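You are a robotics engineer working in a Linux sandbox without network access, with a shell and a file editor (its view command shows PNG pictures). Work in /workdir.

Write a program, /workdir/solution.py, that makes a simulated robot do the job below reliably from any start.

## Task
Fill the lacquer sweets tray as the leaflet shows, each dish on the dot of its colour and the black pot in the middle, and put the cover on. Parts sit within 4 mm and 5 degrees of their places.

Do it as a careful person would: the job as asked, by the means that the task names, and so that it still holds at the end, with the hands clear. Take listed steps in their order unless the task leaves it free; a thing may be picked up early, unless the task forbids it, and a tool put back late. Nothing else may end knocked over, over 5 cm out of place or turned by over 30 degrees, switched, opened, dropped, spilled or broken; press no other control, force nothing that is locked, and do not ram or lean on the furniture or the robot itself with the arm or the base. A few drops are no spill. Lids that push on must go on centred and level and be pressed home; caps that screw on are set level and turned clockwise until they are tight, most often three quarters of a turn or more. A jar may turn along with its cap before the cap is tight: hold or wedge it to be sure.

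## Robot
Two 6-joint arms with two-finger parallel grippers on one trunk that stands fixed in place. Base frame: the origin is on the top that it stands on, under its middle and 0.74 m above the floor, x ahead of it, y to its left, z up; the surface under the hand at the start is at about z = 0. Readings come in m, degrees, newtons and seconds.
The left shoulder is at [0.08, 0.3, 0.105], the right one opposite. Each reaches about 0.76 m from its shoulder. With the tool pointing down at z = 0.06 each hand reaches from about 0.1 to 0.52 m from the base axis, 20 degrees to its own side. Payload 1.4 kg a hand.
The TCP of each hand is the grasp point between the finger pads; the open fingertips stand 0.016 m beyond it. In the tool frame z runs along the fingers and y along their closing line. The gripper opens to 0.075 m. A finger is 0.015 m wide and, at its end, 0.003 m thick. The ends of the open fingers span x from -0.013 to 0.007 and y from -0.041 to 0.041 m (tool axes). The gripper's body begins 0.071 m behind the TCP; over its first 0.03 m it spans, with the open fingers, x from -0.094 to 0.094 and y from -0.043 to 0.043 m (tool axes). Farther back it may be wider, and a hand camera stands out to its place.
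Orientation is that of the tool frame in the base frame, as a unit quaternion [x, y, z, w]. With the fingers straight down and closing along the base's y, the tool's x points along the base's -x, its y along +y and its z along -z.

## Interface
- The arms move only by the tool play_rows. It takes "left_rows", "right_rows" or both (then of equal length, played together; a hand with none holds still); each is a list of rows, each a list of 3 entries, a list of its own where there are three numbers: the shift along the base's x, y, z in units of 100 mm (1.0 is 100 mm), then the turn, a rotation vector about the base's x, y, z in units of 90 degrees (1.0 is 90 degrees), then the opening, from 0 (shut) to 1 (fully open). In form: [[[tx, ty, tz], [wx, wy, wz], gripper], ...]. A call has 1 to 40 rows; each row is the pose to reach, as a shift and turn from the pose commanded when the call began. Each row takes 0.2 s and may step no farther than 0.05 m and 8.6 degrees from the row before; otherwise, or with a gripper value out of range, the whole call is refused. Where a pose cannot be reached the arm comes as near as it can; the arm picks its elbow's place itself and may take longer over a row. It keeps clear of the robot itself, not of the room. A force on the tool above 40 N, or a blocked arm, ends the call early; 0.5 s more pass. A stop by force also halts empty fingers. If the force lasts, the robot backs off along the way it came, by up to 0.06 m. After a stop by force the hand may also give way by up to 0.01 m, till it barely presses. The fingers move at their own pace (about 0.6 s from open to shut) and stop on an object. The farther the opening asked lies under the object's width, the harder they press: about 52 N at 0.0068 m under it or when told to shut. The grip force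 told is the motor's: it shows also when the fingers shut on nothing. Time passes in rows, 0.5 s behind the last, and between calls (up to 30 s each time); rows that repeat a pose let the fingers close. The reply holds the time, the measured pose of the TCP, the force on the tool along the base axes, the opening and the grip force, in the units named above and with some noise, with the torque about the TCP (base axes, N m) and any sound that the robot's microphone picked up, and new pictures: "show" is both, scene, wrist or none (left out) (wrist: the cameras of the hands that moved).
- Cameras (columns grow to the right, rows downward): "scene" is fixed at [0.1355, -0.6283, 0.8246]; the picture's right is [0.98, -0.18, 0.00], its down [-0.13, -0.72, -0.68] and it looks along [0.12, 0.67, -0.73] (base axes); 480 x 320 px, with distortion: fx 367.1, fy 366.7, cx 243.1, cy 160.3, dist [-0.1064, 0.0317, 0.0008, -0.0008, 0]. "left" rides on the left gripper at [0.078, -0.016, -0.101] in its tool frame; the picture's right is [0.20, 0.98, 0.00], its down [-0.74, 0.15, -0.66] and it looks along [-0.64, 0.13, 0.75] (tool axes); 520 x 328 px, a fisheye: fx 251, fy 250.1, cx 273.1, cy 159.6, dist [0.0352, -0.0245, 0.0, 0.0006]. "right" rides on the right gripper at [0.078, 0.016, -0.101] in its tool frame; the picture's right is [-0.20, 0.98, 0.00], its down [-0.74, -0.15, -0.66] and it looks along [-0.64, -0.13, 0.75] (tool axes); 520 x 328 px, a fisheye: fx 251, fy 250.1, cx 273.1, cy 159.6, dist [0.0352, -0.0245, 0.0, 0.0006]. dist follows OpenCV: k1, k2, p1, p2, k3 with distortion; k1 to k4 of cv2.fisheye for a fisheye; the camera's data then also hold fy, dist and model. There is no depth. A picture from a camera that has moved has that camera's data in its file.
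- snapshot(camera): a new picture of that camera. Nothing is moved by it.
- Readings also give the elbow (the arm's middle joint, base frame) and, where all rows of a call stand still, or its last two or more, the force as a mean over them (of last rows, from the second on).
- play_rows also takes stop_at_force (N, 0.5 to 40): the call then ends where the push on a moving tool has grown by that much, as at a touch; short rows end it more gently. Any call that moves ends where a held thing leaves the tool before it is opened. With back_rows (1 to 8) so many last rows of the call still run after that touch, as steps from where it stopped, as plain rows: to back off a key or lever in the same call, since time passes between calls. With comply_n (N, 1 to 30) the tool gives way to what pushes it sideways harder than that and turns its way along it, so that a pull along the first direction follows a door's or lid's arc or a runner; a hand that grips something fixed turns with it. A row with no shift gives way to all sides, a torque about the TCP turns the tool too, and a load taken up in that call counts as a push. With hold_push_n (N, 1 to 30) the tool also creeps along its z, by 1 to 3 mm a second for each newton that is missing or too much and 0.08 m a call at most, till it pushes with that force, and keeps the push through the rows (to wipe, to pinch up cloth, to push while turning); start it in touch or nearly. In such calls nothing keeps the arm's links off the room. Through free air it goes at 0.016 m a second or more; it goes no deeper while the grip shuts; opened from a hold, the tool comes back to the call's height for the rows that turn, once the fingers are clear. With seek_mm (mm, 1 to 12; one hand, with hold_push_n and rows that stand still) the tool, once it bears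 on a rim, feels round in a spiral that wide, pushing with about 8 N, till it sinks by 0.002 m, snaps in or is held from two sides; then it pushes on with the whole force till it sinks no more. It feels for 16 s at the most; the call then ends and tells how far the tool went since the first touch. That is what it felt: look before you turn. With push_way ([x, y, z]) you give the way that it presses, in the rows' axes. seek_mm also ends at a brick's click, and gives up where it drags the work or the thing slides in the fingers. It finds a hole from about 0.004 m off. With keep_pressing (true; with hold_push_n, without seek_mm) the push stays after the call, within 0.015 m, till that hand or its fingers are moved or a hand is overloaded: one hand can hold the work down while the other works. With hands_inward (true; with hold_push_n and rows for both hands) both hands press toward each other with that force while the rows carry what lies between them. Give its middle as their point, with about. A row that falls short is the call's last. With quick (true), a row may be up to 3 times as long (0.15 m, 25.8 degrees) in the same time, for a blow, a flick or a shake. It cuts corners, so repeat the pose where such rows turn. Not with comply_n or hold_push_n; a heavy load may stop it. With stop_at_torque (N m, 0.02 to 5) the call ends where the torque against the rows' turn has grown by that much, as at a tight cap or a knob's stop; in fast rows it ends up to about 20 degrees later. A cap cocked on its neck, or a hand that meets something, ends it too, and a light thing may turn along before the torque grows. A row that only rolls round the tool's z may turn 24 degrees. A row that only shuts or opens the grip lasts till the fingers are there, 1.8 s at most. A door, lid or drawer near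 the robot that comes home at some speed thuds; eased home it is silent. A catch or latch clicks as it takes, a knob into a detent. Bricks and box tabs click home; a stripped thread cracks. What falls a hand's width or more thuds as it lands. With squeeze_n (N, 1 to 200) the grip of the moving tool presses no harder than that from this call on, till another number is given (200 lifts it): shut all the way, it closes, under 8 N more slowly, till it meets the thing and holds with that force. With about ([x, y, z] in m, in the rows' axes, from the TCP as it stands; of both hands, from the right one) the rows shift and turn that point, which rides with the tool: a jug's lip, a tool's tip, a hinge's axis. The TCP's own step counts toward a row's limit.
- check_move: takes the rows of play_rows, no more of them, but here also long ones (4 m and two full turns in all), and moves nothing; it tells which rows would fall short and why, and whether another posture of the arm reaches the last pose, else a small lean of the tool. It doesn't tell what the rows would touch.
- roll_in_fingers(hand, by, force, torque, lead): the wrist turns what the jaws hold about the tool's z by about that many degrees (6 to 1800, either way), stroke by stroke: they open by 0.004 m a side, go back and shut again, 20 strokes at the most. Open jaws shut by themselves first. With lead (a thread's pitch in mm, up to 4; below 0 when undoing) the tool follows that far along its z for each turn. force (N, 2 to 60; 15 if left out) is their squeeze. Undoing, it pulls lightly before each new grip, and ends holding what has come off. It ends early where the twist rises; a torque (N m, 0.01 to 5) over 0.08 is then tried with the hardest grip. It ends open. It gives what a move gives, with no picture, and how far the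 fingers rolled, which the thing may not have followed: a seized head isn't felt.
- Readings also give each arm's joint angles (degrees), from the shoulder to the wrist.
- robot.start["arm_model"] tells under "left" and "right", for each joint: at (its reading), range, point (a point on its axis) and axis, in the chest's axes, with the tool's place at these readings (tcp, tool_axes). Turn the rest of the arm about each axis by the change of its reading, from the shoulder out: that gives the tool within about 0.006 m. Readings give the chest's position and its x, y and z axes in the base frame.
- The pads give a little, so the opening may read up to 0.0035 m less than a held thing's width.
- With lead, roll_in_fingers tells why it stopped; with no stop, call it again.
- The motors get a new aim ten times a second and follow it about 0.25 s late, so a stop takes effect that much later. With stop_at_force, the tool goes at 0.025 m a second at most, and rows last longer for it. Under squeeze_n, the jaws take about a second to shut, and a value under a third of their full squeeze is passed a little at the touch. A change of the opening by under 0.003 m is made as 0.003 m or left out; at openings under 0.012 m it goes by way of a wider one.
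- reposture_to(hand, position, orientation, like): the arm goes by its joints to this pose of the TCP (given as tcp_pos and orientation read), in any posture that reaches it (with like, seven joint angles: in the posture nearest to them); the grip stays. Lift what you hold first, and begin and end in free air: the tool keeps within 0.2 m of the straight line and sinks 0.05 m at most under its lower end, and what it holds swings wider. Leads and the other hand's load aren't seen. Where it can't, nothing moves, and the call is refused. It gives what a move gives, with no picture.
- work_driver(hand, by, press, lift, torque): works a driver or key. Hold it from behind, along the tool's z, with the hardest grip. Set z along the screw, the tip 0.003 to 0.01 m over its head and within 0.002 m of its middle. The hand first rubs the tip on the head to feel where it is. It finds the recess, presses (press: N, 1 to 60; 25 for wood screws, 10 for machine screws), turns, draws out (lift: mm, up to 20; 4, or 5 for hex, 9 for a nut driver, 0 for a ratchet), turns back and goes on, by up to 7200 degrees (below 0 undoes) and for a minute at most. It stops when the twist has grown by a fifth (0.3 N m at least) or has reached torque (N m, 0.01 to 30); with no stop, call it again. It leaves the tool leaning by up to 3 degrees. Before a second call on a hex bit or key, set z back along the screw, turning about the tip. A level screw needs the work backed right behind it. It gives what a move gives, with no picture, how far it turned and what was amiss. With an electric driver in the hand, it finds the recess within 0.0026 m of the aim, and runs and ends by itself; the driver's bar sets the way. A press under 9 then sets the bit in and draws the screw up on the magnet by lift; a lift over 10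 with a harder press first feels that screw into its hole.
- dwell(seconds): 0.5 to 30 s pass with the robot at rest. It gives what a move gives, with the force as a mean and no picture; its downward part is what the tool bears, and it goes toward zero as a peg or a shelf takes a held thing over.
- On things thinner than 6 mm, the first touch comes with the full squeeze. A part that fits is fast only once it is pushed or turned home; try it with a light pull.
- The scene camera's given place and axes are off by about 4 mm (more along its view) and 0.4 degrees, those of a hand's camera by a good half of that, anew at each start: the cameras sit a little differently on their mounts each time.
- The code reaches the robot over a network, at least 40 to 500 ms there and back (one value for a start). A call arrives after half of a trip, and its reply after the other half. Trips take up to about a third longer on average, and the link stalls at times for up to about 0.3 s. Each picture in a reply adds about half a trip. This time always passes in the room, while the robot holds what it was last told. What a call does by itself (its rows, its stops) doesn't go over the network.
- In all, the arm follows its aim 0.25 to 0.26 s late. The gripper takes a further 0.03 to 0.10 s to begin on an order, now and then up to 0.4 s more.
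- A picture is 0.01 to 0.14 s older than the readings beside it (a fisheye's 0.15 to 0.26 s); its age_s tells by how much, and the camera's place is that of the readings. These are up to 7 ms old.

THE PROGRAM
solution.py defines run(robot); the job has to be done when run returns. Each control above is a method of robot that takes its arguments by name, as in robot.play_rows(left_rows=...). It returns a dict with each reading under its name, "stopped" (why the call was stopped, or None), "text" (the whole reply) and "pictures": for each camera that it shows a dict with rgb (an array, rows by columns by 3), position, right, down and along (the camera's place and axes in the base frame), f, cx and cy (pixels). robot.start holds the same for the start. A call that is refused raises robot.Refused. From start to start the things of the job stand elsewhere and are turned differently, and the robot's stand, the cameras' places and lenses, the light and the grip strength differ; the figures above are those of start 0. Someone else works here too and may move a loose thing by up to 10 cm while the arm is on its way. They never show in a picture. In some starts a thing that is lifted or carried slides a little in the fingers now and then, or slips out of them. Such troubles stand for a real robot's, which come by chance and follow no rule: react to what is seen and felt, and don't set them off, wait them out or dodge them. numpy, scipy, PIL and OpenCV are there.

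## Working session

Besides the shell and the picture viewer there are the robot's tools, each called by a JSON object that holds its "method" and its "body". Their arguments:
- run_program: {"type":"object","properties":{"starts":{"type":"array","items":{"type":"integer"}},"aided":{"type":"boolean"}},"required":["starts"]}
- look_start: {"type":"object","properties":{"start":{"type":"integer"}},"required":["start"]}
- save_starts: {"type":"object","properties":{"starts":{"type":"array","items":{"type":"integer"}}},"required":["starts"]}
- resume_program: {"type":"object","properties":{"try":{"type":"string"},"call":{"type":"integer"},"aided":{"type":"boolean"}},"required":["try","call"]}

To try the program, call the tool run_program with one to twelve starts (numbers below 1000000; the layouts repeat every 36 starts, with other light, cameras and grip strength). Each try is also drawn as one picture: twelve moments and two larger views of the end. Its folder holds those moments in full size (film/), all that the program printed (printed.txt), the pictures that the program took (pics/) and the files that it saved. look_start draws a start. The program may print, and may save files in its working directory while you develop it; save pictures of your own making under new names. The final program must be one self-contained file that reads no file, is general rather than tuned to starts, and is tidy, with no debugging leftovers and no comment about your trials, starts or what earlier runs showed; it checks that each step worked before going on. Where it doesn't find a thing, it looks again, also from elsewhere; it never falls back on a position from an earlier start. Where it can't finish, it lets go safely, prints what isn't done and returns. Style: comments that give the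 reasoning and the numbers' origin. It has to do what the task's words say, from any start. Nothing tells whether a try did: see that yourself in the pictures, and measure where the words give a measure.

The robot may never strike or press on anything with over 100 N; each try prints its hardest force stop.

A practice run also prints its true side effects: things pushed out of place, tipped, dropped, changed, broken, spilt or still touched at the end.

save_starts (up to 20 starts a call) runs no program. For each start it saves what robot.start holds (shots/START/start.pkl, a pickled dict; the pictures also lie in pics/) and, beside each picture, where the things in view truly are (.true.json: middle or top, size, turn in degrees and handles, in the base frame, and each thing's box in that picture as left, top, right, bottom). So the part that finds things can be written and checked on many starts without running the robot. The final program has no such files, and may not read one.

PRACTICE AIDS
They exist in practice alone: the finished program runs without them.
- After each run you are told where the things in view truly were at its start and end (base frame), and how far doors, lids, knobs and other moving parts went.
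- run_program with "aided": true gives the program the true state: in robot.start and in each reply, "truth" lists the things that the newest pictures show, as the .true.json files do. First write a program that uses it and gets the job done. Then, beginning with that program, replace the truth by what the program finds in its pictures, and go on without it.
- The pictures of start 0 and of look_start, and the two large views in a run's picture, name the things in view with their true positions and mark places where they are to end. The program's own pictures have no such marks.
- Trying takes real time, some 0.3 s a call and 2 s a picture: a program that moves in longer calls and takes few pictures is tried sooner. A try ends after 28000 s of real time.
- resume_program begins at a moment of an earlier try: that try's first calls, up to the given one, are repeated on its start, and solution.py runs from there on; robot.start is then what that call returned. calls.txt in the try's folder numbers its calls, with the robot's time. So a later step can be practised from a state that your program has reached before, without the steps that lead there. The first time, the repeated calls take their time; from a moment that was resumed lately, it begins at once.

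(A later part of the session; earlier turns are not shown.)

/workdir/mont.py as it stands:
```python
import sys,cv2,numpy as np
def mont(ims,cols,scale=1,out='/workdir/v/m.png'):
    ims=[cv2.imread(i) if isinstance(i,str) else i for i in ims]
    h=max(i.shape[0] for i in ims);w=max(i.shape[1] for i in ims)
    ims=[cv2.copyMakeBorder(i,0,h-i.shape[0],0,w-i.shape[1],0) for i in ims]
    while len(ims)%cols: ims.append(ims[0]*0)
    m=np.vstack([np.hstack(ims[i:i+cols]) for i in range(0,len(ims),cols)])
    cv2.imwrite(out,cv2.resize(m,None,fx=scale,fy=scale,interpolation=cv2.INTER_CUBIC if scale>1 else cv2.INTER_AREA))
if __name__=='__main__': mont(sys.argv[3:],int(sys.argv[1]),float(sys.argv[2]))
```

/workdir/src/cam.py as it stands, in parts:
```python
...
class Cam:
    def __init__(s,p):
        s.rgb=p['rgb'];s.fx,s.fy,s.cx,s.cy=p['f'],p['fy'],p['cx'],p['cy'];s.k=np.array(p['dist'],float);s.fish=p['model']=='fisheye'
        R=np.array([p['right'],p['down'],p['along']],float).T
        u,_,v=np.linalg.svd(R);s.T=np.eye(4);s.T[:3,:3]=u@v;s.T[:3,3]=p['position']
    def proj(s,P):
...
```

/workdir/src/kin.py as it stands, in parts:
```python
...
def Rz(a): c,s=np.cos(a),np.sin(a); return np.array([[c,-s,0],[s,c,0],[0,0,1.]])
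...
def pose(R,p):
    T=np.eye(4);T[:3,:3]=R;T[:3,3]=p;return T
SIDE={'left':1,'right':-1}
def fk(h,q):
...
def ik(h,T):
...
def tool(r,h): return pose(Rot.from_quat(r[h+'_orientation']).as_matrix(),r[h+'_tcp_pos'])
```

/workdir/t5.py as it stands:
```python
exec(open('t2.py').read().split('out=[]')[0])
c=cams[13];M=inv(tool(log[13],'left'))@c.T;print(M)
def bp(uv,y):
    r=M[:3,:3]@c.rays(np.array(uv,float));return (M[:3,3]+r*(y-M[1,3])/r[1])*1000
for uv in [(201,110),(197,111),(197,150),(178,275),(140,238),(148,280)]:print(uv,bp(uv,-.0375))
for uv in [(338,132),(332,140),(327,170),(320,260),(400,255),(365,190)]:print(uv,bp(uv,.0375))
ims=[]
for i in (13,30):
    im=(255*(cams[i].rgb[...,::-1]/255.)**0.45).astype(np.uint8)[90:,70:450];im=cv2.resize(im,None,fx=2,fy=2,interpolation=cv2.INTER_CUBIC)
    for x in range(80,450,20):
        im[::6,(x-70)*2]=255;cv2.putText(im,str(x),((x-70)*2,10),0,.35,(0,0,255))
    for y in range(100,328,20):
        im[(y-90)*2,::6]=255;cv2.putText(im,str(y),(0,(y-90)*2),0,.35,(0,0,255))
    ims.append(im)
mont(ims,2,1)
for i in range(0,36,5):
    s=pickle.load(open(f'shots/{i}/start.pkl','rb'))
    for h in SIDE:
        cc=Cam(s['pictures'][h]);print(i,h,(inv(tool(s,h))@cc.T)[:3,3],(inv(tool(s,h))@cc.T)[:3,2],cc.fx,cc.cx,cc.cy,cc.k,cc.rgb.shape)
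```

View /workdir/v/m.png

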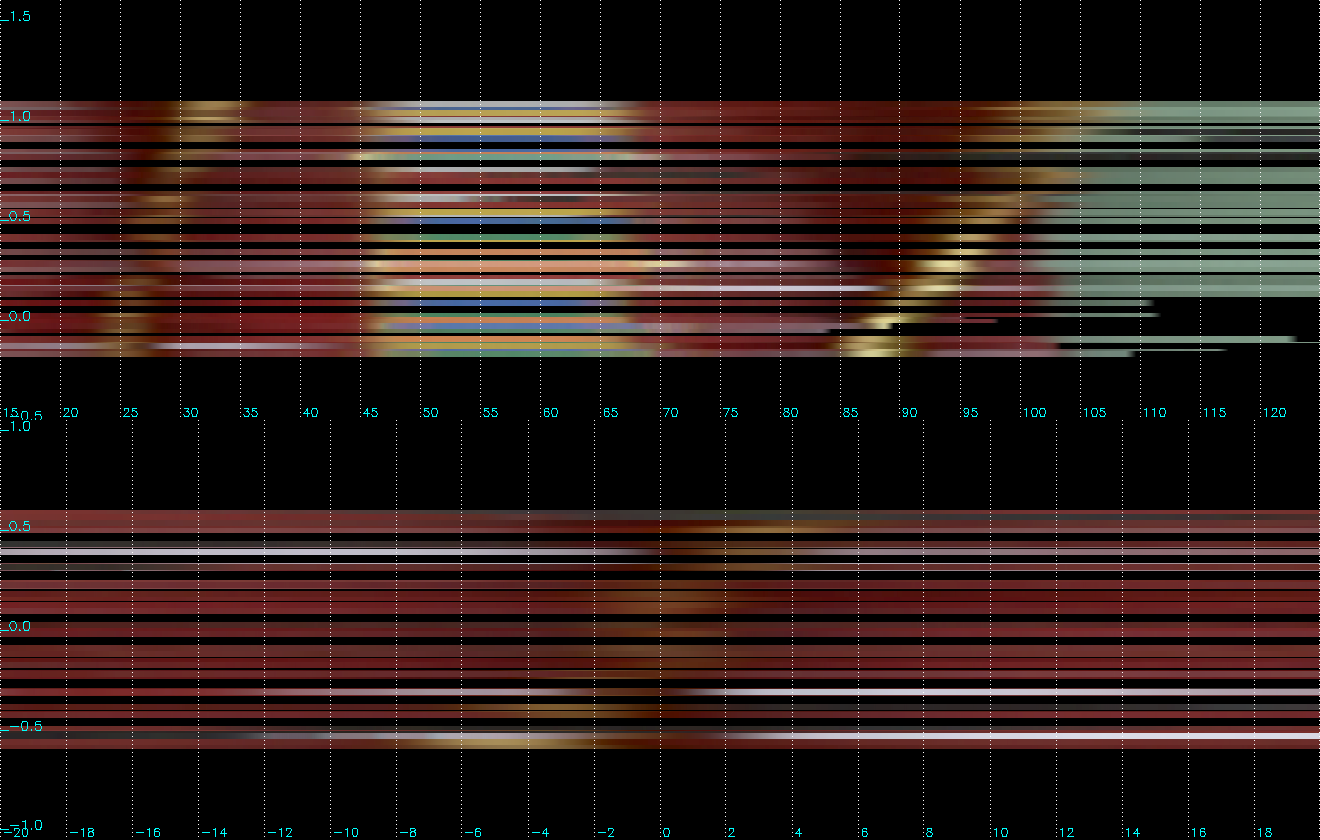

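```bash
cd /workdir; sed -i "s/^c=cams\[13\];M=.*/s0=pickle.load(open('shots\/0\/start.pkl','rb'));c=Cam(s0['pictures']['left']);M=inv(tool(s0,'left'))@c.T;print(M)/; s/range(0,36,5)/range(0,36,9)/" t5.py; python3 t5.py
```

```text
[[ 0.2008 -0.74   -0.642   0.0777]
 [ 0.9796  0.1521  0.1311 -0.0165]
 [ 0.0006 -0.6552  0.7554 -0.101 ]
 [ 0.      0.      0.      1.    ]]
(201, 110) [ 17.8263 -37.5     -4.0003]
(197, 111) [ 21.9167 -37.5    -11.872 ]
(197, 150) [ -0.7262 -37.5    -10.2905]
(178, 275) [-34.5709 -37.5    -59.0822]
(140, 238) [ 24.5001 -37.5    -73.9261]
(148, 280) [  8.6909 -37.5    -78.5996]
(338, 132) [ 4.5888 37.5    19.0819]
(332, 140) [-4.1537 37.5    22.6303]
(327, 170) [-19.2259  37.5     11.0931]
(320, 260) [-49.264   37.5    -35.1981]
(400, 255) [ 17.6705  37.5    -67.7614]
(365, 190) [  9.9917  37.5    -31.9439]
0 left [ 0.0777 -0.0165 -0.101 ] [-0.642   0.1311  0.7554] 251.0 273.1 159.6 [ 0.0352 -0.0245  0.      0.0006] (328, 520, 3)
0 right [ 0.0776  0.0166 -0.1007] [-0.6432 -0.1333  0.754 ] 251.0 273.1 159.6 [ 0.0352 -0.0245  0.      0.0006] (328, 520, 3)
9 left [ 0.0785 -0.0168 -0.101 ] [-0.6425  0.1315  0.7549] 251.0 273.1 159.6 [ 0.0352 -0.0245  0.      0.0006] (328, 520, 3)
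9 right [ 0.0778  0.0153 -0.1006] [-0.6415 -0.1339  0.7554] 251.0 273.1 159.6 [ 0.0352 -0.0245  0.      0.0006] (328, 520, 3)
18 left [ 0.078  -0.0159 -0.1005] [-0.6435  0.1332  0.7538] 251.0 273.1 159.6 [ 0.0352 -0.0245  0.      0.0006] (328, 520, 3)
18 right [ 0.0789  0.0167 -0.1008] [-0.6437 -0.1341  0.7534] 251.0 273.1 159.6 [ 0.0352 -0.0245  0.      0.0006] (328, 520, 3)
27 left [ 0.0774 -0.0167 -0.1011] [-0.6432  0.1315  0.7543] 251.0 273.1 159.6 [ 0.0352 -0.0245  0.      0.0006] (328, 520, 3)
27 right [ 0.0775  0.0167 -0.1005] [-0.6439 -0.1341  0.7533] 251.0 273.1 159.6 [ 0.0352 -0.0245  0.      0.0006] (328, 520, 3)
```

```bash
cd /workdir; cat > solution.py <<'E'
import sys,os,pickle,time
sys.path.insert(0,'/workdir/src')
from kin import *
LO=np.radians([-140,-85,20,-86,-80,-115]);HI=np.radians([140,115,172,86,80,115])
D=np.diag([-1.,1,-1])
def run(robot):
    tr={t['name']:t for t in robot.start['truth']}
    log=[dict(start=robot.start)];cmd={};grip={'left':1,'right':1}
    for h in SIDE:
        cmd[h]=tool(robot.start,h);cmd[h][2,3]=0.14
        r=robot.reposture_to(hand=h,position=cmd[h][:3,3].tolist(),orientation=Rot.from_matrix(cmd[h][:3,:3]).as_quat().tolist())
    def play(h,Ts,tag,show='none',hold=2):
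        C=cmd[h];Ts=list(Ts)+[Ts[-1]]*hold
        rows=[[((T[:3,3]-C[:3,3])*10).tolist(),(Rot.from_matrix(T[:3,:3]@C[:3,:3].T).as_rotvec()/(np.pi/2)).tolist(),grip[h]] for T in Ts]
        r=robot.play_rows(**{h+'_rows':rows},show=show);cmd[h]=Ts[-1]
        r['cmd']=cmd[h];r['hand']=h;r['tag']=tag;log.append(r)
        if r['stopped']:print(tag,r['stopped'])
    def go(h,T,tag,show='wrist'):
        a,b=ik(h,cmd[h]),ik(h,T)
        if b is None or (b<LO).any() or (b>HI).any(): return False
        for n in range(2,37):
            Ts=[fk(h,a+(b-a)*s) for s in np.linspace(0,1,n+1)]
            if all(np.linalg.norm(x[:3,3]-y[:3,3])<.04 and Rot.from_matrix(x[:3,:3].T@y[:3,:3]).magnitude()<.13 for x,y in zip(Ts,Ts[1:])):break
        play(h,Ts[1:],tag,show);return True
    def polar(h,az,r,z,spin=0):
        az=np.radians(az);return pose(Rz(az+np.radians(spin))@D,[.06+r*np.cos(az),.3*SIDE[h]+r*np.sin(az),z])
    for h in SIDE:
        for az in (-70,-25,20,65): go(h,polar(h,az*SIDE[h],.14,.16),'survey')
    log.append(dict(robot.snapshot(camera='scene'),tag='scene',hand=None))
    rng=np.random.default_rng(int(robot.start['pictures']['scene']['position'][2]*1e4))
    for h in SIDE:
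        b=np.array([.06,.3*SIDE[h]]);n=0
        for name,t in tr.items():
            p=np.array(t['centre'][:2]);r=np.linalg.norm(p-b);az=np.degrees(np.arctan2(*(p-b)[::-1]))
            if name=='leaflet' or r>.55 or n>6 or np.linalg.norm(p)<.17 or (h=='left' and p[1]<-.12) or (h=='right' and p[1]>.12):continue
            for k in range(3 if 'tray' in name else 1):
                rr=min(r-.01,.39);z=.13 if 'cover' in name else .085
                T=polar(h,az,rr,z,rng.uniform(-100,100))
                U=polar(h,az,min(rr,.35),.135,0)
                if k==0: go(h,U,'via','none')
                go(h,T,'near '+name)
            if 'tray' in name:
                for d in [(2,0,0),(2,0,0),(-2,0,0),(-2,0,0),(-5,0,0),(0,2,0),(0,2,0),(0,-2,0),(0,-2,0),(0,5,0),(0,0,-2),(0,0,-5),(0,0,2),(0,0,5)]:
                    play(h,[pose(np.eye(3),np.array(d)*1e-3)@cmd[h]],'step')
            go(h,U,'via','none');n+=1
        for g in (.75,.3,1):
            grip[h]=g;play(h,[cmd[h]]*2,'grip','wrist' if g<1 else 'none')
        go(h,polar(h,65*SIDE[h],.14,.16),'park','none')
    pickle.dump(log,open('log.pkl','wb'))
E
```

```text
(no output)
```

{"method": "run_program", "body": {"starts": [14], "aided": true}}

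```text
start 14: the program ran to its end; ended at 137 s after 70 calls; force stops 0; side effects: none; picture: runs/006_start14/film.png
truly, at the start (base frame, m): lacquer sweets tray middle [0.437, 0.019, 0.012], turned 2.0 degrees; red sweets dish middle [0.124, 0.061, 0.018], turned -105.0 degrees; yellow sweets dish middle [0.235, 0.018, 0.018], turned -56.0 degrees; green sweets dish middle [0.398, 0.441, 0.018], turned 106.0 degrees; orange sweets dish middle [0.505, 0.356, 0.018], turned 73.0 degrees; blue sweets dish middle [0.296, -0.378, 0.018], turned -57.0 degrees; white sweets dish middle [0.269, 0.362, 0.018], turned 109.0 degrees; melon seed pot middle [0.42, 0.196, 0.028], turned -68.0 degrees; lacquer cover middle [0.597, -0.273, 0.045], turned 172.0 degrees; leaflet middle [0.722, 0.097, 0.133], turned -75.0 degrees
truly, at the end (base frame, m): lacquer sweets tray middle [0.437, 0.019, 0.012], turned 2.0 degrees; red sweets dish middle [0.124, 0.061, 0.018], turned -105.0 degrees; yellow sweets dish middle [0.235, 0.018, 0.018], turned -56.0 degrees; green sweets dish middle [0.398, 0.441, 0.018], turned 106.0 degrees; orange sweets dish middle [0.505, 0.356, 0.018], turned 73.0 degrees; blue sweets dish middle [0.296, -0.378, 0.018], turned -57.0 degrees; white sweets dish middle [0.269, 0.362, 0.018], turned 109.0 degrees; melon seed pot middle [0.42, 0.196, 0.028], turned -68.0 degrees; lacquer cover middle [0.597, -0.273, 0.045], turned 172.0 degrees; leaflet middle [0.722, 0.097, 0.133], turned -75.0 degrees
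```

```bash
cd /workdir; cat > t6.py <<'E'
import sys;sys.path.insert(0,'src')
from kin import *;import pickle
np.set_printoptions(precision=2,suppress=True,linewidth=170,sign=' ',floatmode='fixed')
log=pickle.load(open(sys.argv[1]+'/log.pkl','rb'));p=None
for r in log[1:]:
    h=r['hand']
    if h!='left':continue
    T=tool(r,h);qc=ik(h,r['cmd']);q=ik(h,T)
    if p is not None: print('%-10s'%r['tag'][:10],'%.0f'%r['t'],'dq',np.degrees(qc-p),'err',np.degrees(q-qc),(T-r['cmd'])[:3,3]*1e3,r[h+'_ft_force'])
    p=qc
E
python3 t6.py runs/006_start14 | head -34
```

```text
near lacqu 6 dq [-2.61  8.54 -1.94 -6.60  0.00 23.85] err [ 0.04 -0.42  0.26  0.05 -0.02 -0.45] [-1.00  0.77  1.80] [-1.8, 2.2, 0.4]
near lacqu 10 dq [  7.23  -2.78   4.47  -1.68   0.00 -69.51] err [-0.01 -0.02  0.23 -0.05 -0.02  0.24] [-0.70  0.57 -0.80] [5.4, -3.3, 1.2]
near lacqu 15 dq [-11.08  -8.18  12.44  -4.26  -0.00 137.49] err [-0.01 -0.05  0.30 -0.21  0.10 -0.39] [-0.80  0.27 -1.10] [-2.0, 1.8, -0.7]
step       16 dq [ 0.20  0.34 -0.50  0.16  0.00  0.20] err [ 0.03 -0.16  0.23 -0.17  0.05 -0.25] [-0.30  0.37  0.00] [-4.6, 3.4, -1.6]
step       18 dq [ 0.20  0.34 -0.50  0.16  0.00  0.20] err [-0.06 -0.12 -0.00 -0.09  0.10 -0.34] [-0.30 -0.63  0.70] [-3.9, 3.4, -1.8]
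step       19 dq [-0.20 -0.34  0.50 -0.16 -0.00 -0.20] err [ 0.02  0.24 -0.39  0.20  0.10 -0.11] [ 0.40 -0.63  0.10] [2.9, -2.6, 1.1]
step       20 dq [-0.20 -0.34  0.50 -0.16 -0.00 -0.20] err [ 0.11  0.06  0.06  0.19  0.11  0.09] [-0.50  1.07 -0.70] [4.3, -3.4, 2.5]
step       21 dq [-0.51 -0.84  1.22 -0.38 -0.00 -0.51] err [ 0.07  0.15  0.11  0.15  0.07  0.16] [-0.60  0.97 -1.50] [4.2, -2.0, 1.0]
step       23 dq [ 0.22 -0.32  0.46 -0.14  0.00  0.22] err [-0.01  0.33 -0.17  0.24  0.07 -0.04] [-0.50  0.07 -1.40] [2.9, -3.6, 1.3]
step       24 dq [ 0.22 -0.32  0.45 -0.14  0.00  0.22] err [ 0.01  0.30 -0.30  0.30  0.12 -0.17] [-0.30 -0.13 -0.70] [3.2, -2.7, -0.1]
step       25 dq [-0.22  0.32 -0.45  0.14 -0.00 -0.22] err [-0.00  0.07  0.04  0.19  0.12 -0.02] [-1.00  0.47 -0.70] [-2.1, 2.4, -0.6]
step       26 dq [-0.22  0.32 -0.46  0.14 -0.00 -0.22] err [ 0.09 -0.20  0.12 -0.03  0.05  0.18] [ 0.10  0.57  0.70] [-3.2, 4.6, -1.0]
step       28 dq [ 0.55 -0.79  1.13 -0.34  0.00  0.55] err [ 0.01  0.24 -0.24  0.31  0.11 -0.17] [-0.50  0.07 -0.50] [2.3, -3.4, 1.6]
step       29 dq [ 0.00  0.04  0.40 -0.44  0.00  0.00] err [ 0.05  0.24 -0.59  0.66  0.11 -0.12] [-0.20  0.17  1.00] [2.7, -3.2, 1.1]
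step       30 dq [ 0.00  0.11  0.98 -1.09  0.00  0.00] err [ 0.05  0.10 -0.12  0.32  0.11 -0.12] [-0.70  0.67 -0.20] [0.9, -1.4, -0.5]
step       32 dq [ 0.00 -0.05 -0.39  0.44  0.00  0.00] err [ 0.00  0.01  0.18 -0.04  0.06 -0.02] [-0.60  0.37 -0.90] [0.8, -1.7, -1.3]
step       33 dq [ 0.00 -0.11 -0.99  1.10  0.00  0.00] err [ 0.01  0.12  0.05 -0.01  0.06 -0.16] [-0.30  0.17 -1.00] [-1.2, 0.5, -2.3]
via        37 dq [  6.43   4.06 -17.33  13.27  -0.00 -91.87] err [ 0.10  0.01 -0.07  0.02  0.11  0.35] [ 0.48  0.37  0.20] [-4.5, 2.2, -1.1]
via        39 dq [-21.48  -7.11  10.23  -3.12   0.00   0.00] err [ 0.08 -0.00 -0.06  0.36  0.17  0.31] [-0.53  1.20  0.50] [2.3, -3.8, 1.6]
near yello 41 dq [ -5.48  -3.05  15.51 -12.45  -0.00  44.43] err [ 0.10  0.07  0.00  0.03  0.13 -0.16] [-0.03  0.30 -0.40] [-1.7, 2.9, -1.0]
via        44 dq [  5.48   3.05 -15.51  12.45   0.00 -44.43] err [-0.15  0.09 -0.01 -0.08 -0.00  0.24] [-0.33 -0.70 -0.50] [-3.0, 4.5, -2.9]
via        48 dq [ 80.82   7.11 -10.23   3.12  -0.00   0.00] err [ 0.05 -0.01 -0.42  0.28 -0.20 -0.15] [-0.02  0.85  1.80] [-3.5, -1.9, -0.3]
near green 50 dq [  4.35  -1.57  13.72 -12.15   0.00 -38.02] err [-0.11  0.11 -0.25  0.26  0.01  0.07] [ 0.23 -0.65  0.50] [3.0, 1.5, 0.2]
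via        52 dq [ -4.35   1.57 -13.72  12.15  -0.00  38.02] err [ 0.02 -0.02  0.10 -0.19  0.02 -0.29] [ 0.48  0.05 -0.40] [-2.3, -0.2, -2.0]
via        54 dq [-15.47   0.00  -0.00   0.00   0.00  -0.00] err [ 0.13  0.20 -0.24  0.17  0.34  0.19] [ 0.24 -0.00 -0.20] [3.3, 1.2, 0.1]
near orang 55 dq [-0.28  9.70 -3.82 -5.87 -0.00  2.48] err [-0.16 -0.42  0.05  0.27  0.24 -0.55] [-0.95 -2.29  2.70] [-1.8, -0.7, 0.7]
via        57 dq [ 0.28 -9.70  3.82  5.87  0.00 -2.48] err [-0.18  0.31 -0.28  0.09  0.11 -0.12] [ 0.94 -1.40 -0.70] [6.2, 0.4, 2.7]
via        59 dq [  9.35 -32.53  39.47  -6.94  -0.00   0.00] err [-0.02 -0.00  0.17  0.28 -0.07 -0.18] [-1.81 -0.56 -0.40] [3.9, 2.0, 1.8]
near white 62 dq [-10.55  -4.91  15.69 -10.79   0.00  60.16] err [ 0.38  0.17 -0.13  0.34  0.16 -0.06] [-1.21  0.74  0.00] [2.6, 0.6, 2.0]
via        65 dq [ 10.55   4.91 -15.69  10.79  -0.00 -60.16] err [ 0.11 -0.16  0.18 -0.24  0.03  0.54] [-0.01  0.74 -0.30] [-1.0, -1.1, -0.4]
via        68 dq [-32.64  32.53 -39.47   6.94   0.00   0.00] err [-0.13  0.28  0.16 -0.35  0.13 -0.04] [ 0.65 -1.46 -2.50] [4.6, -1.3, 2.3]
near melon 69 dq [  1.78   2.58   7.49 -10.07  -0.00 -14.99] err [-0.06  0.22 -0.33  0.06  0.22  0.14] [ 0.81 -1.18 -0.00] [-0.7, 0.1, 1.9]
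via        71 dq [-1.78 -2.58 -7.49 10.07  0.00 14.99] err [ 0.15  0.51  0.06 -0.14  0.18 -0.22] [ 0.65  0.04 -3.30] [-0.1, -0.6, -2.3]
grip       73 dq [ 0.00  0.00  0.00  0.00  0.00  0.00] err [-0.15 -0.39  1.02 -0.63 -0.00 -0.28] [-1.45 -0.76 -1.90] [6.2, -1.3, 1.3]
```

{"method": "run_program", "body": {"starts": [2,5,10,13,15,20,23,25,27,31,34], "aided": true}}

```text
start 2: the program ran to its end; ended at 102 s after 48 calls; force stops 0; side effects: none; picture: runs/007_start2/film.png
truly, at the start (base frame, m): lacquer sweets tray middle [0.294, 0.206, 0.012], turned -84.0 degrees; red sweets dish middle [0.487, 0.278, 0.018], turned -8.0 degrees; yellow sweets dish middle [0.104, 0.025, 0.018], turned -96.0 degrees; green sweets dish middle [0.471, 0.592, 0.018], turned -123.0 degrees; orange sweets dish middle [0.426, 0.408, 0.018], turned 67.0 degrees; blue sweets dish middle [0.152, -0.164, 0.018], turned 118.0 degrees; white sweets dish middle [0.189, 0.479, 0.018], turned -81.0 degrees; melon seed pot middle [0.295, 0.474, 0.028], turned 85.0 degrees; lacquer cover middle [0.48, -0.102, 0.045], turned -124.0 degrees; leaflet middle [0.679, 0.289, 0.133], turned -86.0 degrees
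truly, at the end (base frame, m): lacquer sweets tray middle [0.294, 0.206, 0.012], turned -84.0 degrees; red sweets dish middle [0.487, 0.278, 0.018], turned -8.0 degrees; yellow sweets dish middle [0.104, 0.025, 0.018], turned -96.0 degrees; green sweets dish middle [0.471, 0.592, 0.018], turned -123.0 degrees; orange sweets dish middle [0.426, 0.408, 0.018], turned 67.0 degrees; blue sweets dish middle [0.152, -0.164, 0.018], turned 118.0 degrees; white sweets dish middle [0.189, 0.479, 0.018], turned -81.0 degrees; melon seed pot middle [0.295, 0.474, 0.028], turned 85.0 degrees; lacquer cover middle [0.48, -0.102, 0.045], turned -124.0 degrees; leaflet middle [0.679, 0.289, 0.133], turned -86.0 degrees

start 5: the program ran to its end; ended at 134 s after 70 calls; force stops 0; side effects: none; picture: runs/007_start5/film.png
truly, at the start (base frame, m): lacquer sweets tray middle [0.424, 0.071, 0.012], turned -1.0 degrees; red sweets dish middle [0.35, 0.252, 0.018], turned 82.0 degrees; yellow sweets dish middle [0.217, -0.026, 0.018], turned -135.0 degrees; green sweets dish middle [0.451, 0.369, 0.018], turned 20.0 degrees; orange sweets dish middle [0.128, 0.105, 0.018], turned 168.0 degrees; blue sweets dish middle [0.284, -0.165, 0.018], turned -109.0 degrees; white sweets dish middle [0.227, 0.238, 0.018], turned -66.0 degrees; melon seed pot middle [0.466, 0.265, 0.028], turned 63.0 degrees; lacquer cover middle [0.486, -0.206, 0.045], turned -94.0 degrees; leaflet middle [0.71, 0.081, 0.133], turned -89.0 degrees
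truly, at the end (base frame, m): lacquer sweets tray middle [0.424, 0.071, 0.012], turned -1.0 degrees; red sweets dish middle [0.35, 0.252, 0.018], turned 82.0 degrees; yellow sweets dish middle [0.167, -0.065, 0.018], turned -136.0 degrees; green sweets dish middle [0.451, 0.369, 0.018], turned 20.0 degrees; orange sweets dish middle [0.128, 0.105, 0.018], turned 168.0 degrees; blue sweets dish middle [0.284, -0.165, 0.018], turned -109.0 degrees; white sweets dish middle [0.227, 0.238, 0.018], turned -66.0 degrees; melon seed pot middle [0.466, 0.265, 0.028], turned 63.0 degrees; lacquer cover middle [0.486, -0.206, 0.045], turned -94.0 degrees; leaflet middle [0.71, 0.081, 0.133], turned -89.0 degrees

start 10: the program ran to its end; ended at 123 s after 68 calls; force stops 0; side effects: none; picture: runs/007_start10/film.png
truly, at the start (base frame, m): lacquer sweets tray middle [0.357, 0.117, 0.012], turned -88.0 degrees; red sweets dish middle [0.555, 0.39, 0.018], turned 165.0 degrees; yellow sweets dish middle [0.161, -0.003, 0.018], turned -155.0 degrees; green sweets dish middle [0.362, 0.337, 0.018], turned 96.0 degrees; orange sweets dish middle [0.564, 0.103, 0.018], turned 76.0 degrees; blue sweets dish middle [0.263, -0.272, 0.018], turned 93.0 degrees; white sweets dish middle [0.16, 0.122, 0.018], turned -85.0 degrees; melon seed pot middle [0.554, 0.285, 0.028], turned -4.0 degrees; lacquer cover middle [0.464, -0.189, 0.045], turned -77.0 degrees; leaflet middle [0.739, 0.143, 0.133], turned -85.0 degrees
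truly, at the end (base frame, m): lacquer sweets tray middle [0.357, 0.117, 0.012], turned -88.0 degrees; red sweets dish middle [0.555, 0.39, 0.018], turned 165.0 degrees; yellow sweets dish middle [0.161, -0.003, 0.018], turned -155.0 degrees; green sweets dish middle [0.362, 0.337, 0.018], turned 96.0 degrees; orange sweets dish middle [0.564, 0.103, 0.018], turned 76.0 degrees; blue sweets dish middle [0.263, -0.272, 0.018], turned 93.0 degrees; white sweets dish middle [0.16, 0.122, 0.018], turned -85.0 degrees; melon seed pot middle [0.554, 0.285, 0.028], turned -4.0 degrees; lacquer cover middle [0.464, -0.189, 0.045], turned -77.0 degrees; leaflet middle [0.739, 0.143, 0.133], turned -85.0 degrees

start 13: the program ran to its end; ended at 163 s after 74 calls; force stops 0; side effects: none; picture: runs/007_start13/film.png
truly, at the start (base frame, m): lacquer sweets tray middle [0.36, -0.1, 0.012], turned -90.0 degrees; red sweets dish middle [0.129, 0.086, 0.018], turned -91.0 degrees; yellow sweets dish middle [0.355, -0.289, 0.018], turned 174.0 degrees; green sweets dish middle [0.349, 0.298, 0.018], turned -131.0 degrees; orange sweets dish middle [0.17, -0.06, 0.018], turned -53.0 degrees; blue sweets dish middle [0.203, -0.503, 0.018], turned 141.0 degrees; white sweets dish middle [0.22, 0.259, 0.018], turned -35.0 degrees; melon seed pot middle [0.333, 0.103, 0.028], turned -141.0 degrees; lacquer cover middle [0.422, -0.441, 0.045], turned -179.0 degrees; leaflet middle [0.734, -0.086, 0.133], turned -80.0 degrees
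truly, at the end (base frame, m): lacquer sweets tray middle [0.458, -0.114, 0.012], turned -91.0 degrees; red sweets dish middle [0.129, 0.086, 0.018], turned -91.0 degrees; yellow sweets dish middle [0.355, -0.289, 0.018], turned 174.0 degrees; green sweets dish middle [0.349, 0.298, 0.018], turned -131.0 degrees; orange sweets dish middle [0.17, -0.06, 0.018], turned -53.0 degrees; blue sweets dish middle [0.203, -0.503, 0.018], turned 141.0 degrees; white sweets dish middle [0.22, 0.259, 0.018], turned -35.0 degrees; melon seed pot middle [0.333, 0.103, 0.028], turned -141.0 degrees; lacquer cover middle [0.422, -0.441, 0.045], turned -179.0 degrees; leaflet middle [0.734, -0.086, 0.133], turned -80.0 degrees

start 15: the program ran to its end; ended at 84 s after 46 calls; force stops 0; side effects: none; picture: runs/007_start15/film.png
truly, at the start (base frame, m): lacquer sweets tray middle [0.361, -0.166, 0.012], turned -90.0 degrees; red sweets dish middle [0.365, 0.104, 0.018], turned -102.0 degrees; yellow sweets dish middle [0.206, -0.367, 0.018], turned -163.0 degrees; green sweets dish middle [0.569, 0.076, 0.018], turned 102.0 degrees; orange sweets dish middle [0.149, -0.077, 0.018], turned 114.0 degrees; blue sweets dish middle [0.205, -0.482, 0.018], turned -147.0 degrees; white sweets dish middle [0.09, 0.108, 0.018], turned -6.0 degrees; melon seed pot middle [0.534, -0.1, 0.028], turned 126.0 degrees; lacquer cover middle [0.472, -0.523, 0.045], turned 114.0 degrees; leaflet middle [0.73, -0.206, 0.133], turned -91.0 degrees
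truly, at the end (base frame, m): lacquer sweets tray middle [0.361, -0.166, 0.012], turned -90.0 degrees; red sweets dish middle [0.365, 0.104, 0.018], turned -102.0 degrees; yellow sweets dish middle [0.206, -0.367, 0.018], turned -163.0 degrees; green sweets dish middle [0.569, 0.076, 0.018], turned 102.0 degrees; orange sweets dish middle [0.149, -0.077, 0.018], turned 114.0 degrees; blue sweets dish middle [0.205, -0.482, 0.018], turned -147.0 degrees; white sweets dish middle [0.09, 0.108, 0.018], turned -6.0 degrees; melon seed pot middle [0.534, -0.1, 0.028], turned 126.0 degrees; lacquer cover middle [0.472, -0.523, 0.045], turned 114.0 degrees; leaflet middle [0.73, -0.206, 0.133], turned -91.0 degrees

start 20: the program ran to its end; ended at 104 s after 57 calls; force stops 0; side effects: none; picture: runs/007_start20/film.png
truly, at the start (base frame, m): lacquer sweets tray middle [0.458, -0.231, 0.012], turned 178.0 degrees; red sweets dish middle [0.247, -0.282, 0.018], turned -9.0 degrees; yellow sweets dish middle [0.254, -0.104, 0.018], turned -23.0 degrees; green sweets dish middle [0.348, 0.106, 0.018], turned 166.0 degrees; orange sweets dish middle [0.442, -0.02, 0.018], turned 141.0 degrees; blue sweets dish middle [0.269, -0.562, 0.018], turned 146.0 degrees; white sweets dish middle [0.12, 0.107, 0.018], turned 96.0 degrees; melon seed pot middle [0.516, 0.113, 0.028], turned 151.0 degrees; lacquer cover middle [0.461, -0.516, 0.045], turned -95.0 degrees; leaflet middle [0.738, -0.166, 0.133], turned -98.0 degrees
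truly, at the end (base frame, m): lacquer sweets tray middle [0.458, -0.231, 0.012], turned 178.0 degrees; red sweets dish middle [0.247, -0.282, 0.018], turned -9.0 degrees; yellow sweets dish middle [0.254, -0.104, 0.018], turned -23.0 degrees; green sweets dish middle [0.348, 0.106, 0.018], turned 166.0 degrees; orange sweets dish middle [0.442, -0.02, 0.018], turned 141.0 degrees; blue sweets dish middle [0.269, -0.562, 0.018], turned 146.0 degrees; white sweets dish middle [0.12, 0.107, 0.018], turned 96.0 degrees; melon seed pot middle [0.516, 0.113, 0.028], turned 151.0 degrees; lacquer cover middle [0.461, -0.516, 0.045], turned -95.0 degrees

start 23: the program ran to its end; ended at 127 s after 68 calls; force stops 0; side effects: none; picture: runs/007_start23/film.png
truly, at the start (base frame, m): lacquer sweets tray middle [0.369, 0.101, 0.012], turned -89.0 degrees; red sweets dish middle [0.135, 0.143, 0.018], turned -123.0 degrees; yellow sweets dish middle [0.163, -0.003, 0.018], turned 56.0 degrees; green sweets dish middle [0.359, 0.41, 0.018], turned -48.0 degrees; orange sweets dish middle [0.515, 0.312, 0.018], turned 14.0 degrees; blue sweets dish middle [0.202, -0.147, 0.018], turned 111.0 degrees; white sweets dish middle [0.086, 0.465, 0.018], turned 12.0 degrees; melon seed pot middle [0.549, 0.07, 0.028], turned 49.0 degrees; lacquer cover middle [0.393, -0.288, 0.045], turned 71.0 degrees; leaflet middle [0.738, 0.144, 0.133], turned -92.0 degrees
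truly, at the end (base frame, m): lacquer sweets tray middle [0.402, 0.149, 0.012], turned -90.0 degrees; yellow sweets dish middle [0.163, -0.003, 0.018], turned 56.0 degrees; green sweets dish middle [0.359, 0.41, 0.018], turned -48.0 degrees; orange sweets dish middle [0.515, 0.312, 0.018], turned 14.0 degrees; blue sweets dish middle [0.202, -0.147, 0.018], turned 111.0 degrees; white sweets dish middle [0.086, 0.465, 0.018], turned 12.0 degrees; melon seed pot middle [0.549, 0.07, 0.028], turned 49.0 degrees; lacquer cover middle [0.393, -0.288, 0.045], turned 71.0 degrees; leaflet middle [0.738, 0.144, 0.133], turned -92.0 degrees

start 25: the program ran to its end; ended at 164 s after 73 calls; force stops 0; side effects: none; picture: runs/007_start25/film.png
truly, at the start (base frame, m): lacquer sweets tray middle [0.28, -0.075, 0.012], turned -1.0 degrees; red sweets dish middle [0.525, 0.277, 0.018], turned 43.0 degrees; yellow sweets dish middle [0.248, -0.283, 0.018], turned 131.0 degrees; green sweets dish middle [0.393, 0.228, 0.018], turned 14.0 degrees; orange sweets dish middle [0.207, 0.156, 0.018], turned -124.0 degrees; blue sweets dish middle [0.151, -0.445, 0.018], turned 121.0 degrees; white sweets dish middle [0.262, 0.415, 0.018], turned 114.0 degrees; melon seed pot middle [0.458, 0.062, 0.028], turned -91.0 degrees; lacquer cover middle [0.49, -0.344, 0.045], turned -88.0 degrees; leaflet middle [0.738, -0.02, 0.133], turned -91.0 degrees
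truly, at the end (base frame, m): lacquer sweets tray middle [0.28, -0.075, 0.012], turned -1.0 degrees; red sweets dish middle [0.525, 0.277, 0.018], turned 43.0 degrees; yellow sweets dish middle [0.248, -0.283, 0.018], turned 131.0 degrees; green sweets dish middle [0.393, 0.228, 0.018], turned 14.0 degrees; orange sweets dish middle [0.207, 0.156, 0.018], turned -124.0 degrees; blue sweets dish middle [0.151, -0.445, 0.018], turned 121.0 degrees; white sweets dish middle [0.262, 0.415, 0.018], turned 114.0 degrees; melon seed pot middle [0.458, 0.062, 0.028], turned -91.0 degrees; lacquer cover middle [0.49, -0.344, 0.045], turned -88.0 degrees; leaflet middle [0.738, -0.02, 0.133], turned -91.0 degrees

start 27: the program ran to its end; ended at 104 s after 54 calls; force stops 0; side effects: none; picture: runs/007_start27/film.png
truly, at the start (base frame, m): lacquer sweets tray middle [0.326, -0.132, 0.012], turned -2.0 degrees; red sweets dish middle [0.161, 0.063, 0.018], turned 97.0 degrees; yellow sweets dish middle [0.23, -0.309, 0.018], turned -179.0 degrees; green sweets dish middle [0.04, 0.13, 0.018], turned -65.0 degrees; orange sweets dish middle [0.334, 0.077, 0.018], turned -49.0 degrees; blue sweets dish middle [0.191, -0.517, 0.018], turned -103.0 degrees; white sweets dish middle [0.342, 0.221, 0.018], turned -70.0 degrees; melon seed pot middle [0.523, -0.033, 0.028], turned 21.0 degrees; lacquer cover middle [0.49, -0.396, 0.045], turned -84.0 degrees; leaflet middle [0.718, -0.017, 0.133], turned -76.0 degrees
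truly, at the end (base frame, m): lacquer sweets tray middle [0.326, -0.132, 0.012], turned -2.0 degrees; red sweets dish middle [0.17, 0.131, 0.018], turned 97.0 degrees; yellow sweets dish middle [0.23, -0.309, 0.018], turned -179.0 degrees; green sweets dish middle [0.04, 0.13, 0.018], turned -65.0 degrees; orange sweets dish middle [0.334, 0.077, 0.018], turned -49.0 degrees; blue sweets dish middle [0.191, -0.517, 0.018], turned -103.0 degrees; white sweets dish middle [0.342, 0.221, 0.018], turned -70.0 degrees; melon seed pot middle [0.523, -0.033, 0.028], turned 21.0 degrees; lacquer cover middle [0.49, -0.396, 0.045], turned -84.0 degrees

start 31: the program ran to its end; ended at 141 s after 71 calls; force stops 0; side effects: none; picture: runs/007_start31/film.png
truly, at the start (base frame, m): lacquer sweets tray middle [0.232, -0.083, 0.012], turned 161.0 degrees; red sweets dish middle [0.383, 0.159, 0.018], turned -48.0 degrees; yellow sweets dish middle [0.279, -0.378, 0.018], turned -138.0 degrees; green sweets dish middle [0.362, 0.347, 0.018], turned 104.0 degrees; orange sweets dish middle [0.531, -0.049, 0.018], turned -110.0 degrees; blue sweets dish middle [0.218, -0.533, 0.018], turned 106.0 degrees; white sweets dish middle [0.19, 0.151, 0.018], turned -36.0 degrees; melon seed pot middle [0.592, 0.176, 0.028], turned 156.0 degrees; lacquer cover middle [0.48, -0.388, 0.045], turned -81.0 degrees; leaflet middle [0.729, -0.102, 0.133], turned -89.0 degrees
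truly, at the end (base frame, m): lacquer sweets tray middle [0.232, -0.083, 0.012], turned 161.0 degrees; red sweets dish middle [0.383, 0.159, 0.018], turned -48.0 degrees; yellow sweets dish middle [0.279, -0.378, 0.018], turned -138.0 degrees; green sweets dish middle [0.362, 0.347, 0.018], turned 104.0 degrees; orange sweets dish middle [0.531, -0.049, 0.018], turned -110.0 degrees; blue sweets dish middle [0.218, -0.533, 0.018], turned 106.0 degrees; white sweets dish middle [0.19, 0.151, 0.018], turned -36.0 degrees; melon seed pot middle [0.592, 0.176, 0.028], turned 156.0 degrees; lacquer cover middle [0.48, -0.388, 0.045], turned -81.0 degrees; leaflet middle [0.729, -0.102, 0.133], turned -89.0 degrees

start 34: the program ran to its end; ended at 129 s after 67 calls; force stops 0; side effects: none; picture: runs/007_start34/film.png
truly, at the start (base frame, m): lacquer sweets tray middle [0.445, -0.01, 0.012], turned -14.0 degrees; red sweets dish middle [0.233, 0.437, 0.018], turned -55.0 degrees; yellow sweets dish middle [0.258, -0.132, 0.018], turned 87.0 degrees; green sweets dish middle [0.378, 0.199, 0.018], turned 79.0 degrees; orange sweets dish middle [0.259, 0.22, 0.018], turned -155.0 degrees; blue sweets dish middle [0.224, -0.317, 0.018], turned 152.0 degrees; white sweets dish middle [0.505, 0.23, 0.018], turned -36.0 degrees; melon seed pot middle [0.618, 0.266, 0.028], turned 176.0 degrees; lacquer cover middle [0.488, -0.281, 0.045], turned -96.0 degrees; leaflet middle [0.719, -0.022, 0.133], turned -91.0 degrees
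truly, at the end (base frame, m): lacquer sweets tray middle [0.492, 0.038, 0.012], turned -14.0 degrees; red sweets dish middle [0.233, 0.437, 0.018], turned -55.0 degrees; yellow sweets dish middle [0.258, -0.132, 0.018], turned 87.0 degrees; green sweets dish middle [0.378, 0.199, 0.018], turned 79.0 degrees; orange sweets dish middle [0.259, 0.22, 0.018], turned -155.0 degrees; blue sweets dish middle [0.224, -0.317, 0.018], turned 152.0 degrees; white sweets dish middle [0.505, 0.23, 0.018], turned -36.0 degrees; melon seed pot middle [0.618, 0.266, 0.028], turned 176.0 degrees; lacquer cover middle [0.488, -0.281, 0.045], turned -96.0 degrees; leaflet middle [0.719, -0.022, 0.133], turned -91.0 degrees
```

```bash
cd /workdir
python3 - <<'E'
import sys;sys.path.insert(0,'/workdir')
from mont import mont
import pickle,glob,cv2
ims=[]
for d in sorted(glob.glob('runs/00[67]_*')):
    log=pickle.load(open(d+'/log.pkl','rb'));s=[r for r in log[1:] if r['tag']=='survey']
    for k in (1,5): ims.append(list(s[k]['pictures'].values())[0]['rgb'][...,::-1].copy())
mont(ims,4,.75)
E
```

```text
Traceback (most recent call last):
  File "<stdin>", line 7, in <module>
IndexError: list index out of range
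```

View /workdir/v/m.png

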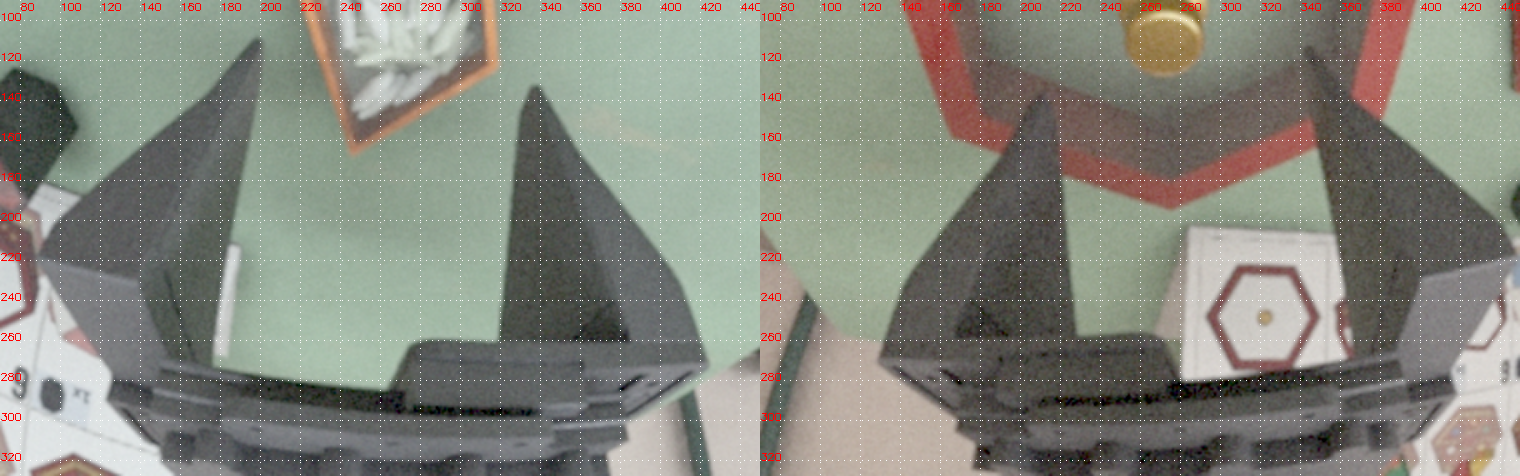

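```bash
cd /workdir; python3 - <<'E'
import sys;sys.path.insert(0,'/workdir');sys.path.insert(0,'src')
from mont import mont
from kin import *
import pickle,glob,cv2,collections
D=np.diag([-1.,1,-1])
for r in (.1,.14,.2,.26,.32,.38,.42):
    print(r,[(z,np.degrees(ik('left',pose(D,[.06+r,.3,z]))[1:4]).round().astype(int).tolist()) for z in (.06,.1,.13,.15,.16)])
ims=[]
for d in sorted(glob.glob('runs/00[67]_*')):
    log=pickle.load(open(d+'/log.pkl','rb'));s=[r for r in log[1:] if r['tag'].startswith('near')]
    print(d,sum(r['tag']=='survey' for r in log[1:]),len(s),end='; ')
    for k in (0,-2): ims.append(list(s[k]['pictures'].values())[0]['rgb'][...,::-1].copy())
mont(ims,4,.7)
E
```

```text
0.1 [(0.06, [-28, 141, 68]), (0.1, [-29, 132, 77]), (0.13, [-29, 125, 84]), (0.15, [-28, 120, 88]), (0.16, [-27, 117, 90])]
0.14 [(0.06, [-18, 135, 64]), (0.1, [-19, 126, 73]), (0.13, [-19, 119, 80]), (0.15, [-19, 115, 84]), (0.16, [-19, 112, 87])]
0.2 [(0.06, [-4, 124, 61]), (0.1, [-6, 116, 70]), (0.13, [-6, 109, 77]), (0.15, [-6, 105, 81]), (0.16, [-6, 102, 84])]
0.26 [(0.06, [9, 110, 61]), (0.1, [7, 103, 70]), (0.13, [7, 96, 77]), (0.15, [7, 91, 82]), (0.16, [7, 89, 84])]
0.32 [(0.06, [22, 94, 65]), (0.1, [20, 86, 73]), (0.13, [20, 79, 80]), (0.15, [21, 74, 85]), (0.16, [21, 71, 88])]
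0.38 [(0.06, [35, 73, 72]), (0.1, [35, 64, 81]), (0.13, [37, 55, 88]), (0.15, [38, 47, 94]), (0.16, [40, 42, 98])]Traceback (most recent call last):
  File "<stdin>", line 7, in <module>
TypeError: 'NoneType' object is not subscriptable
```

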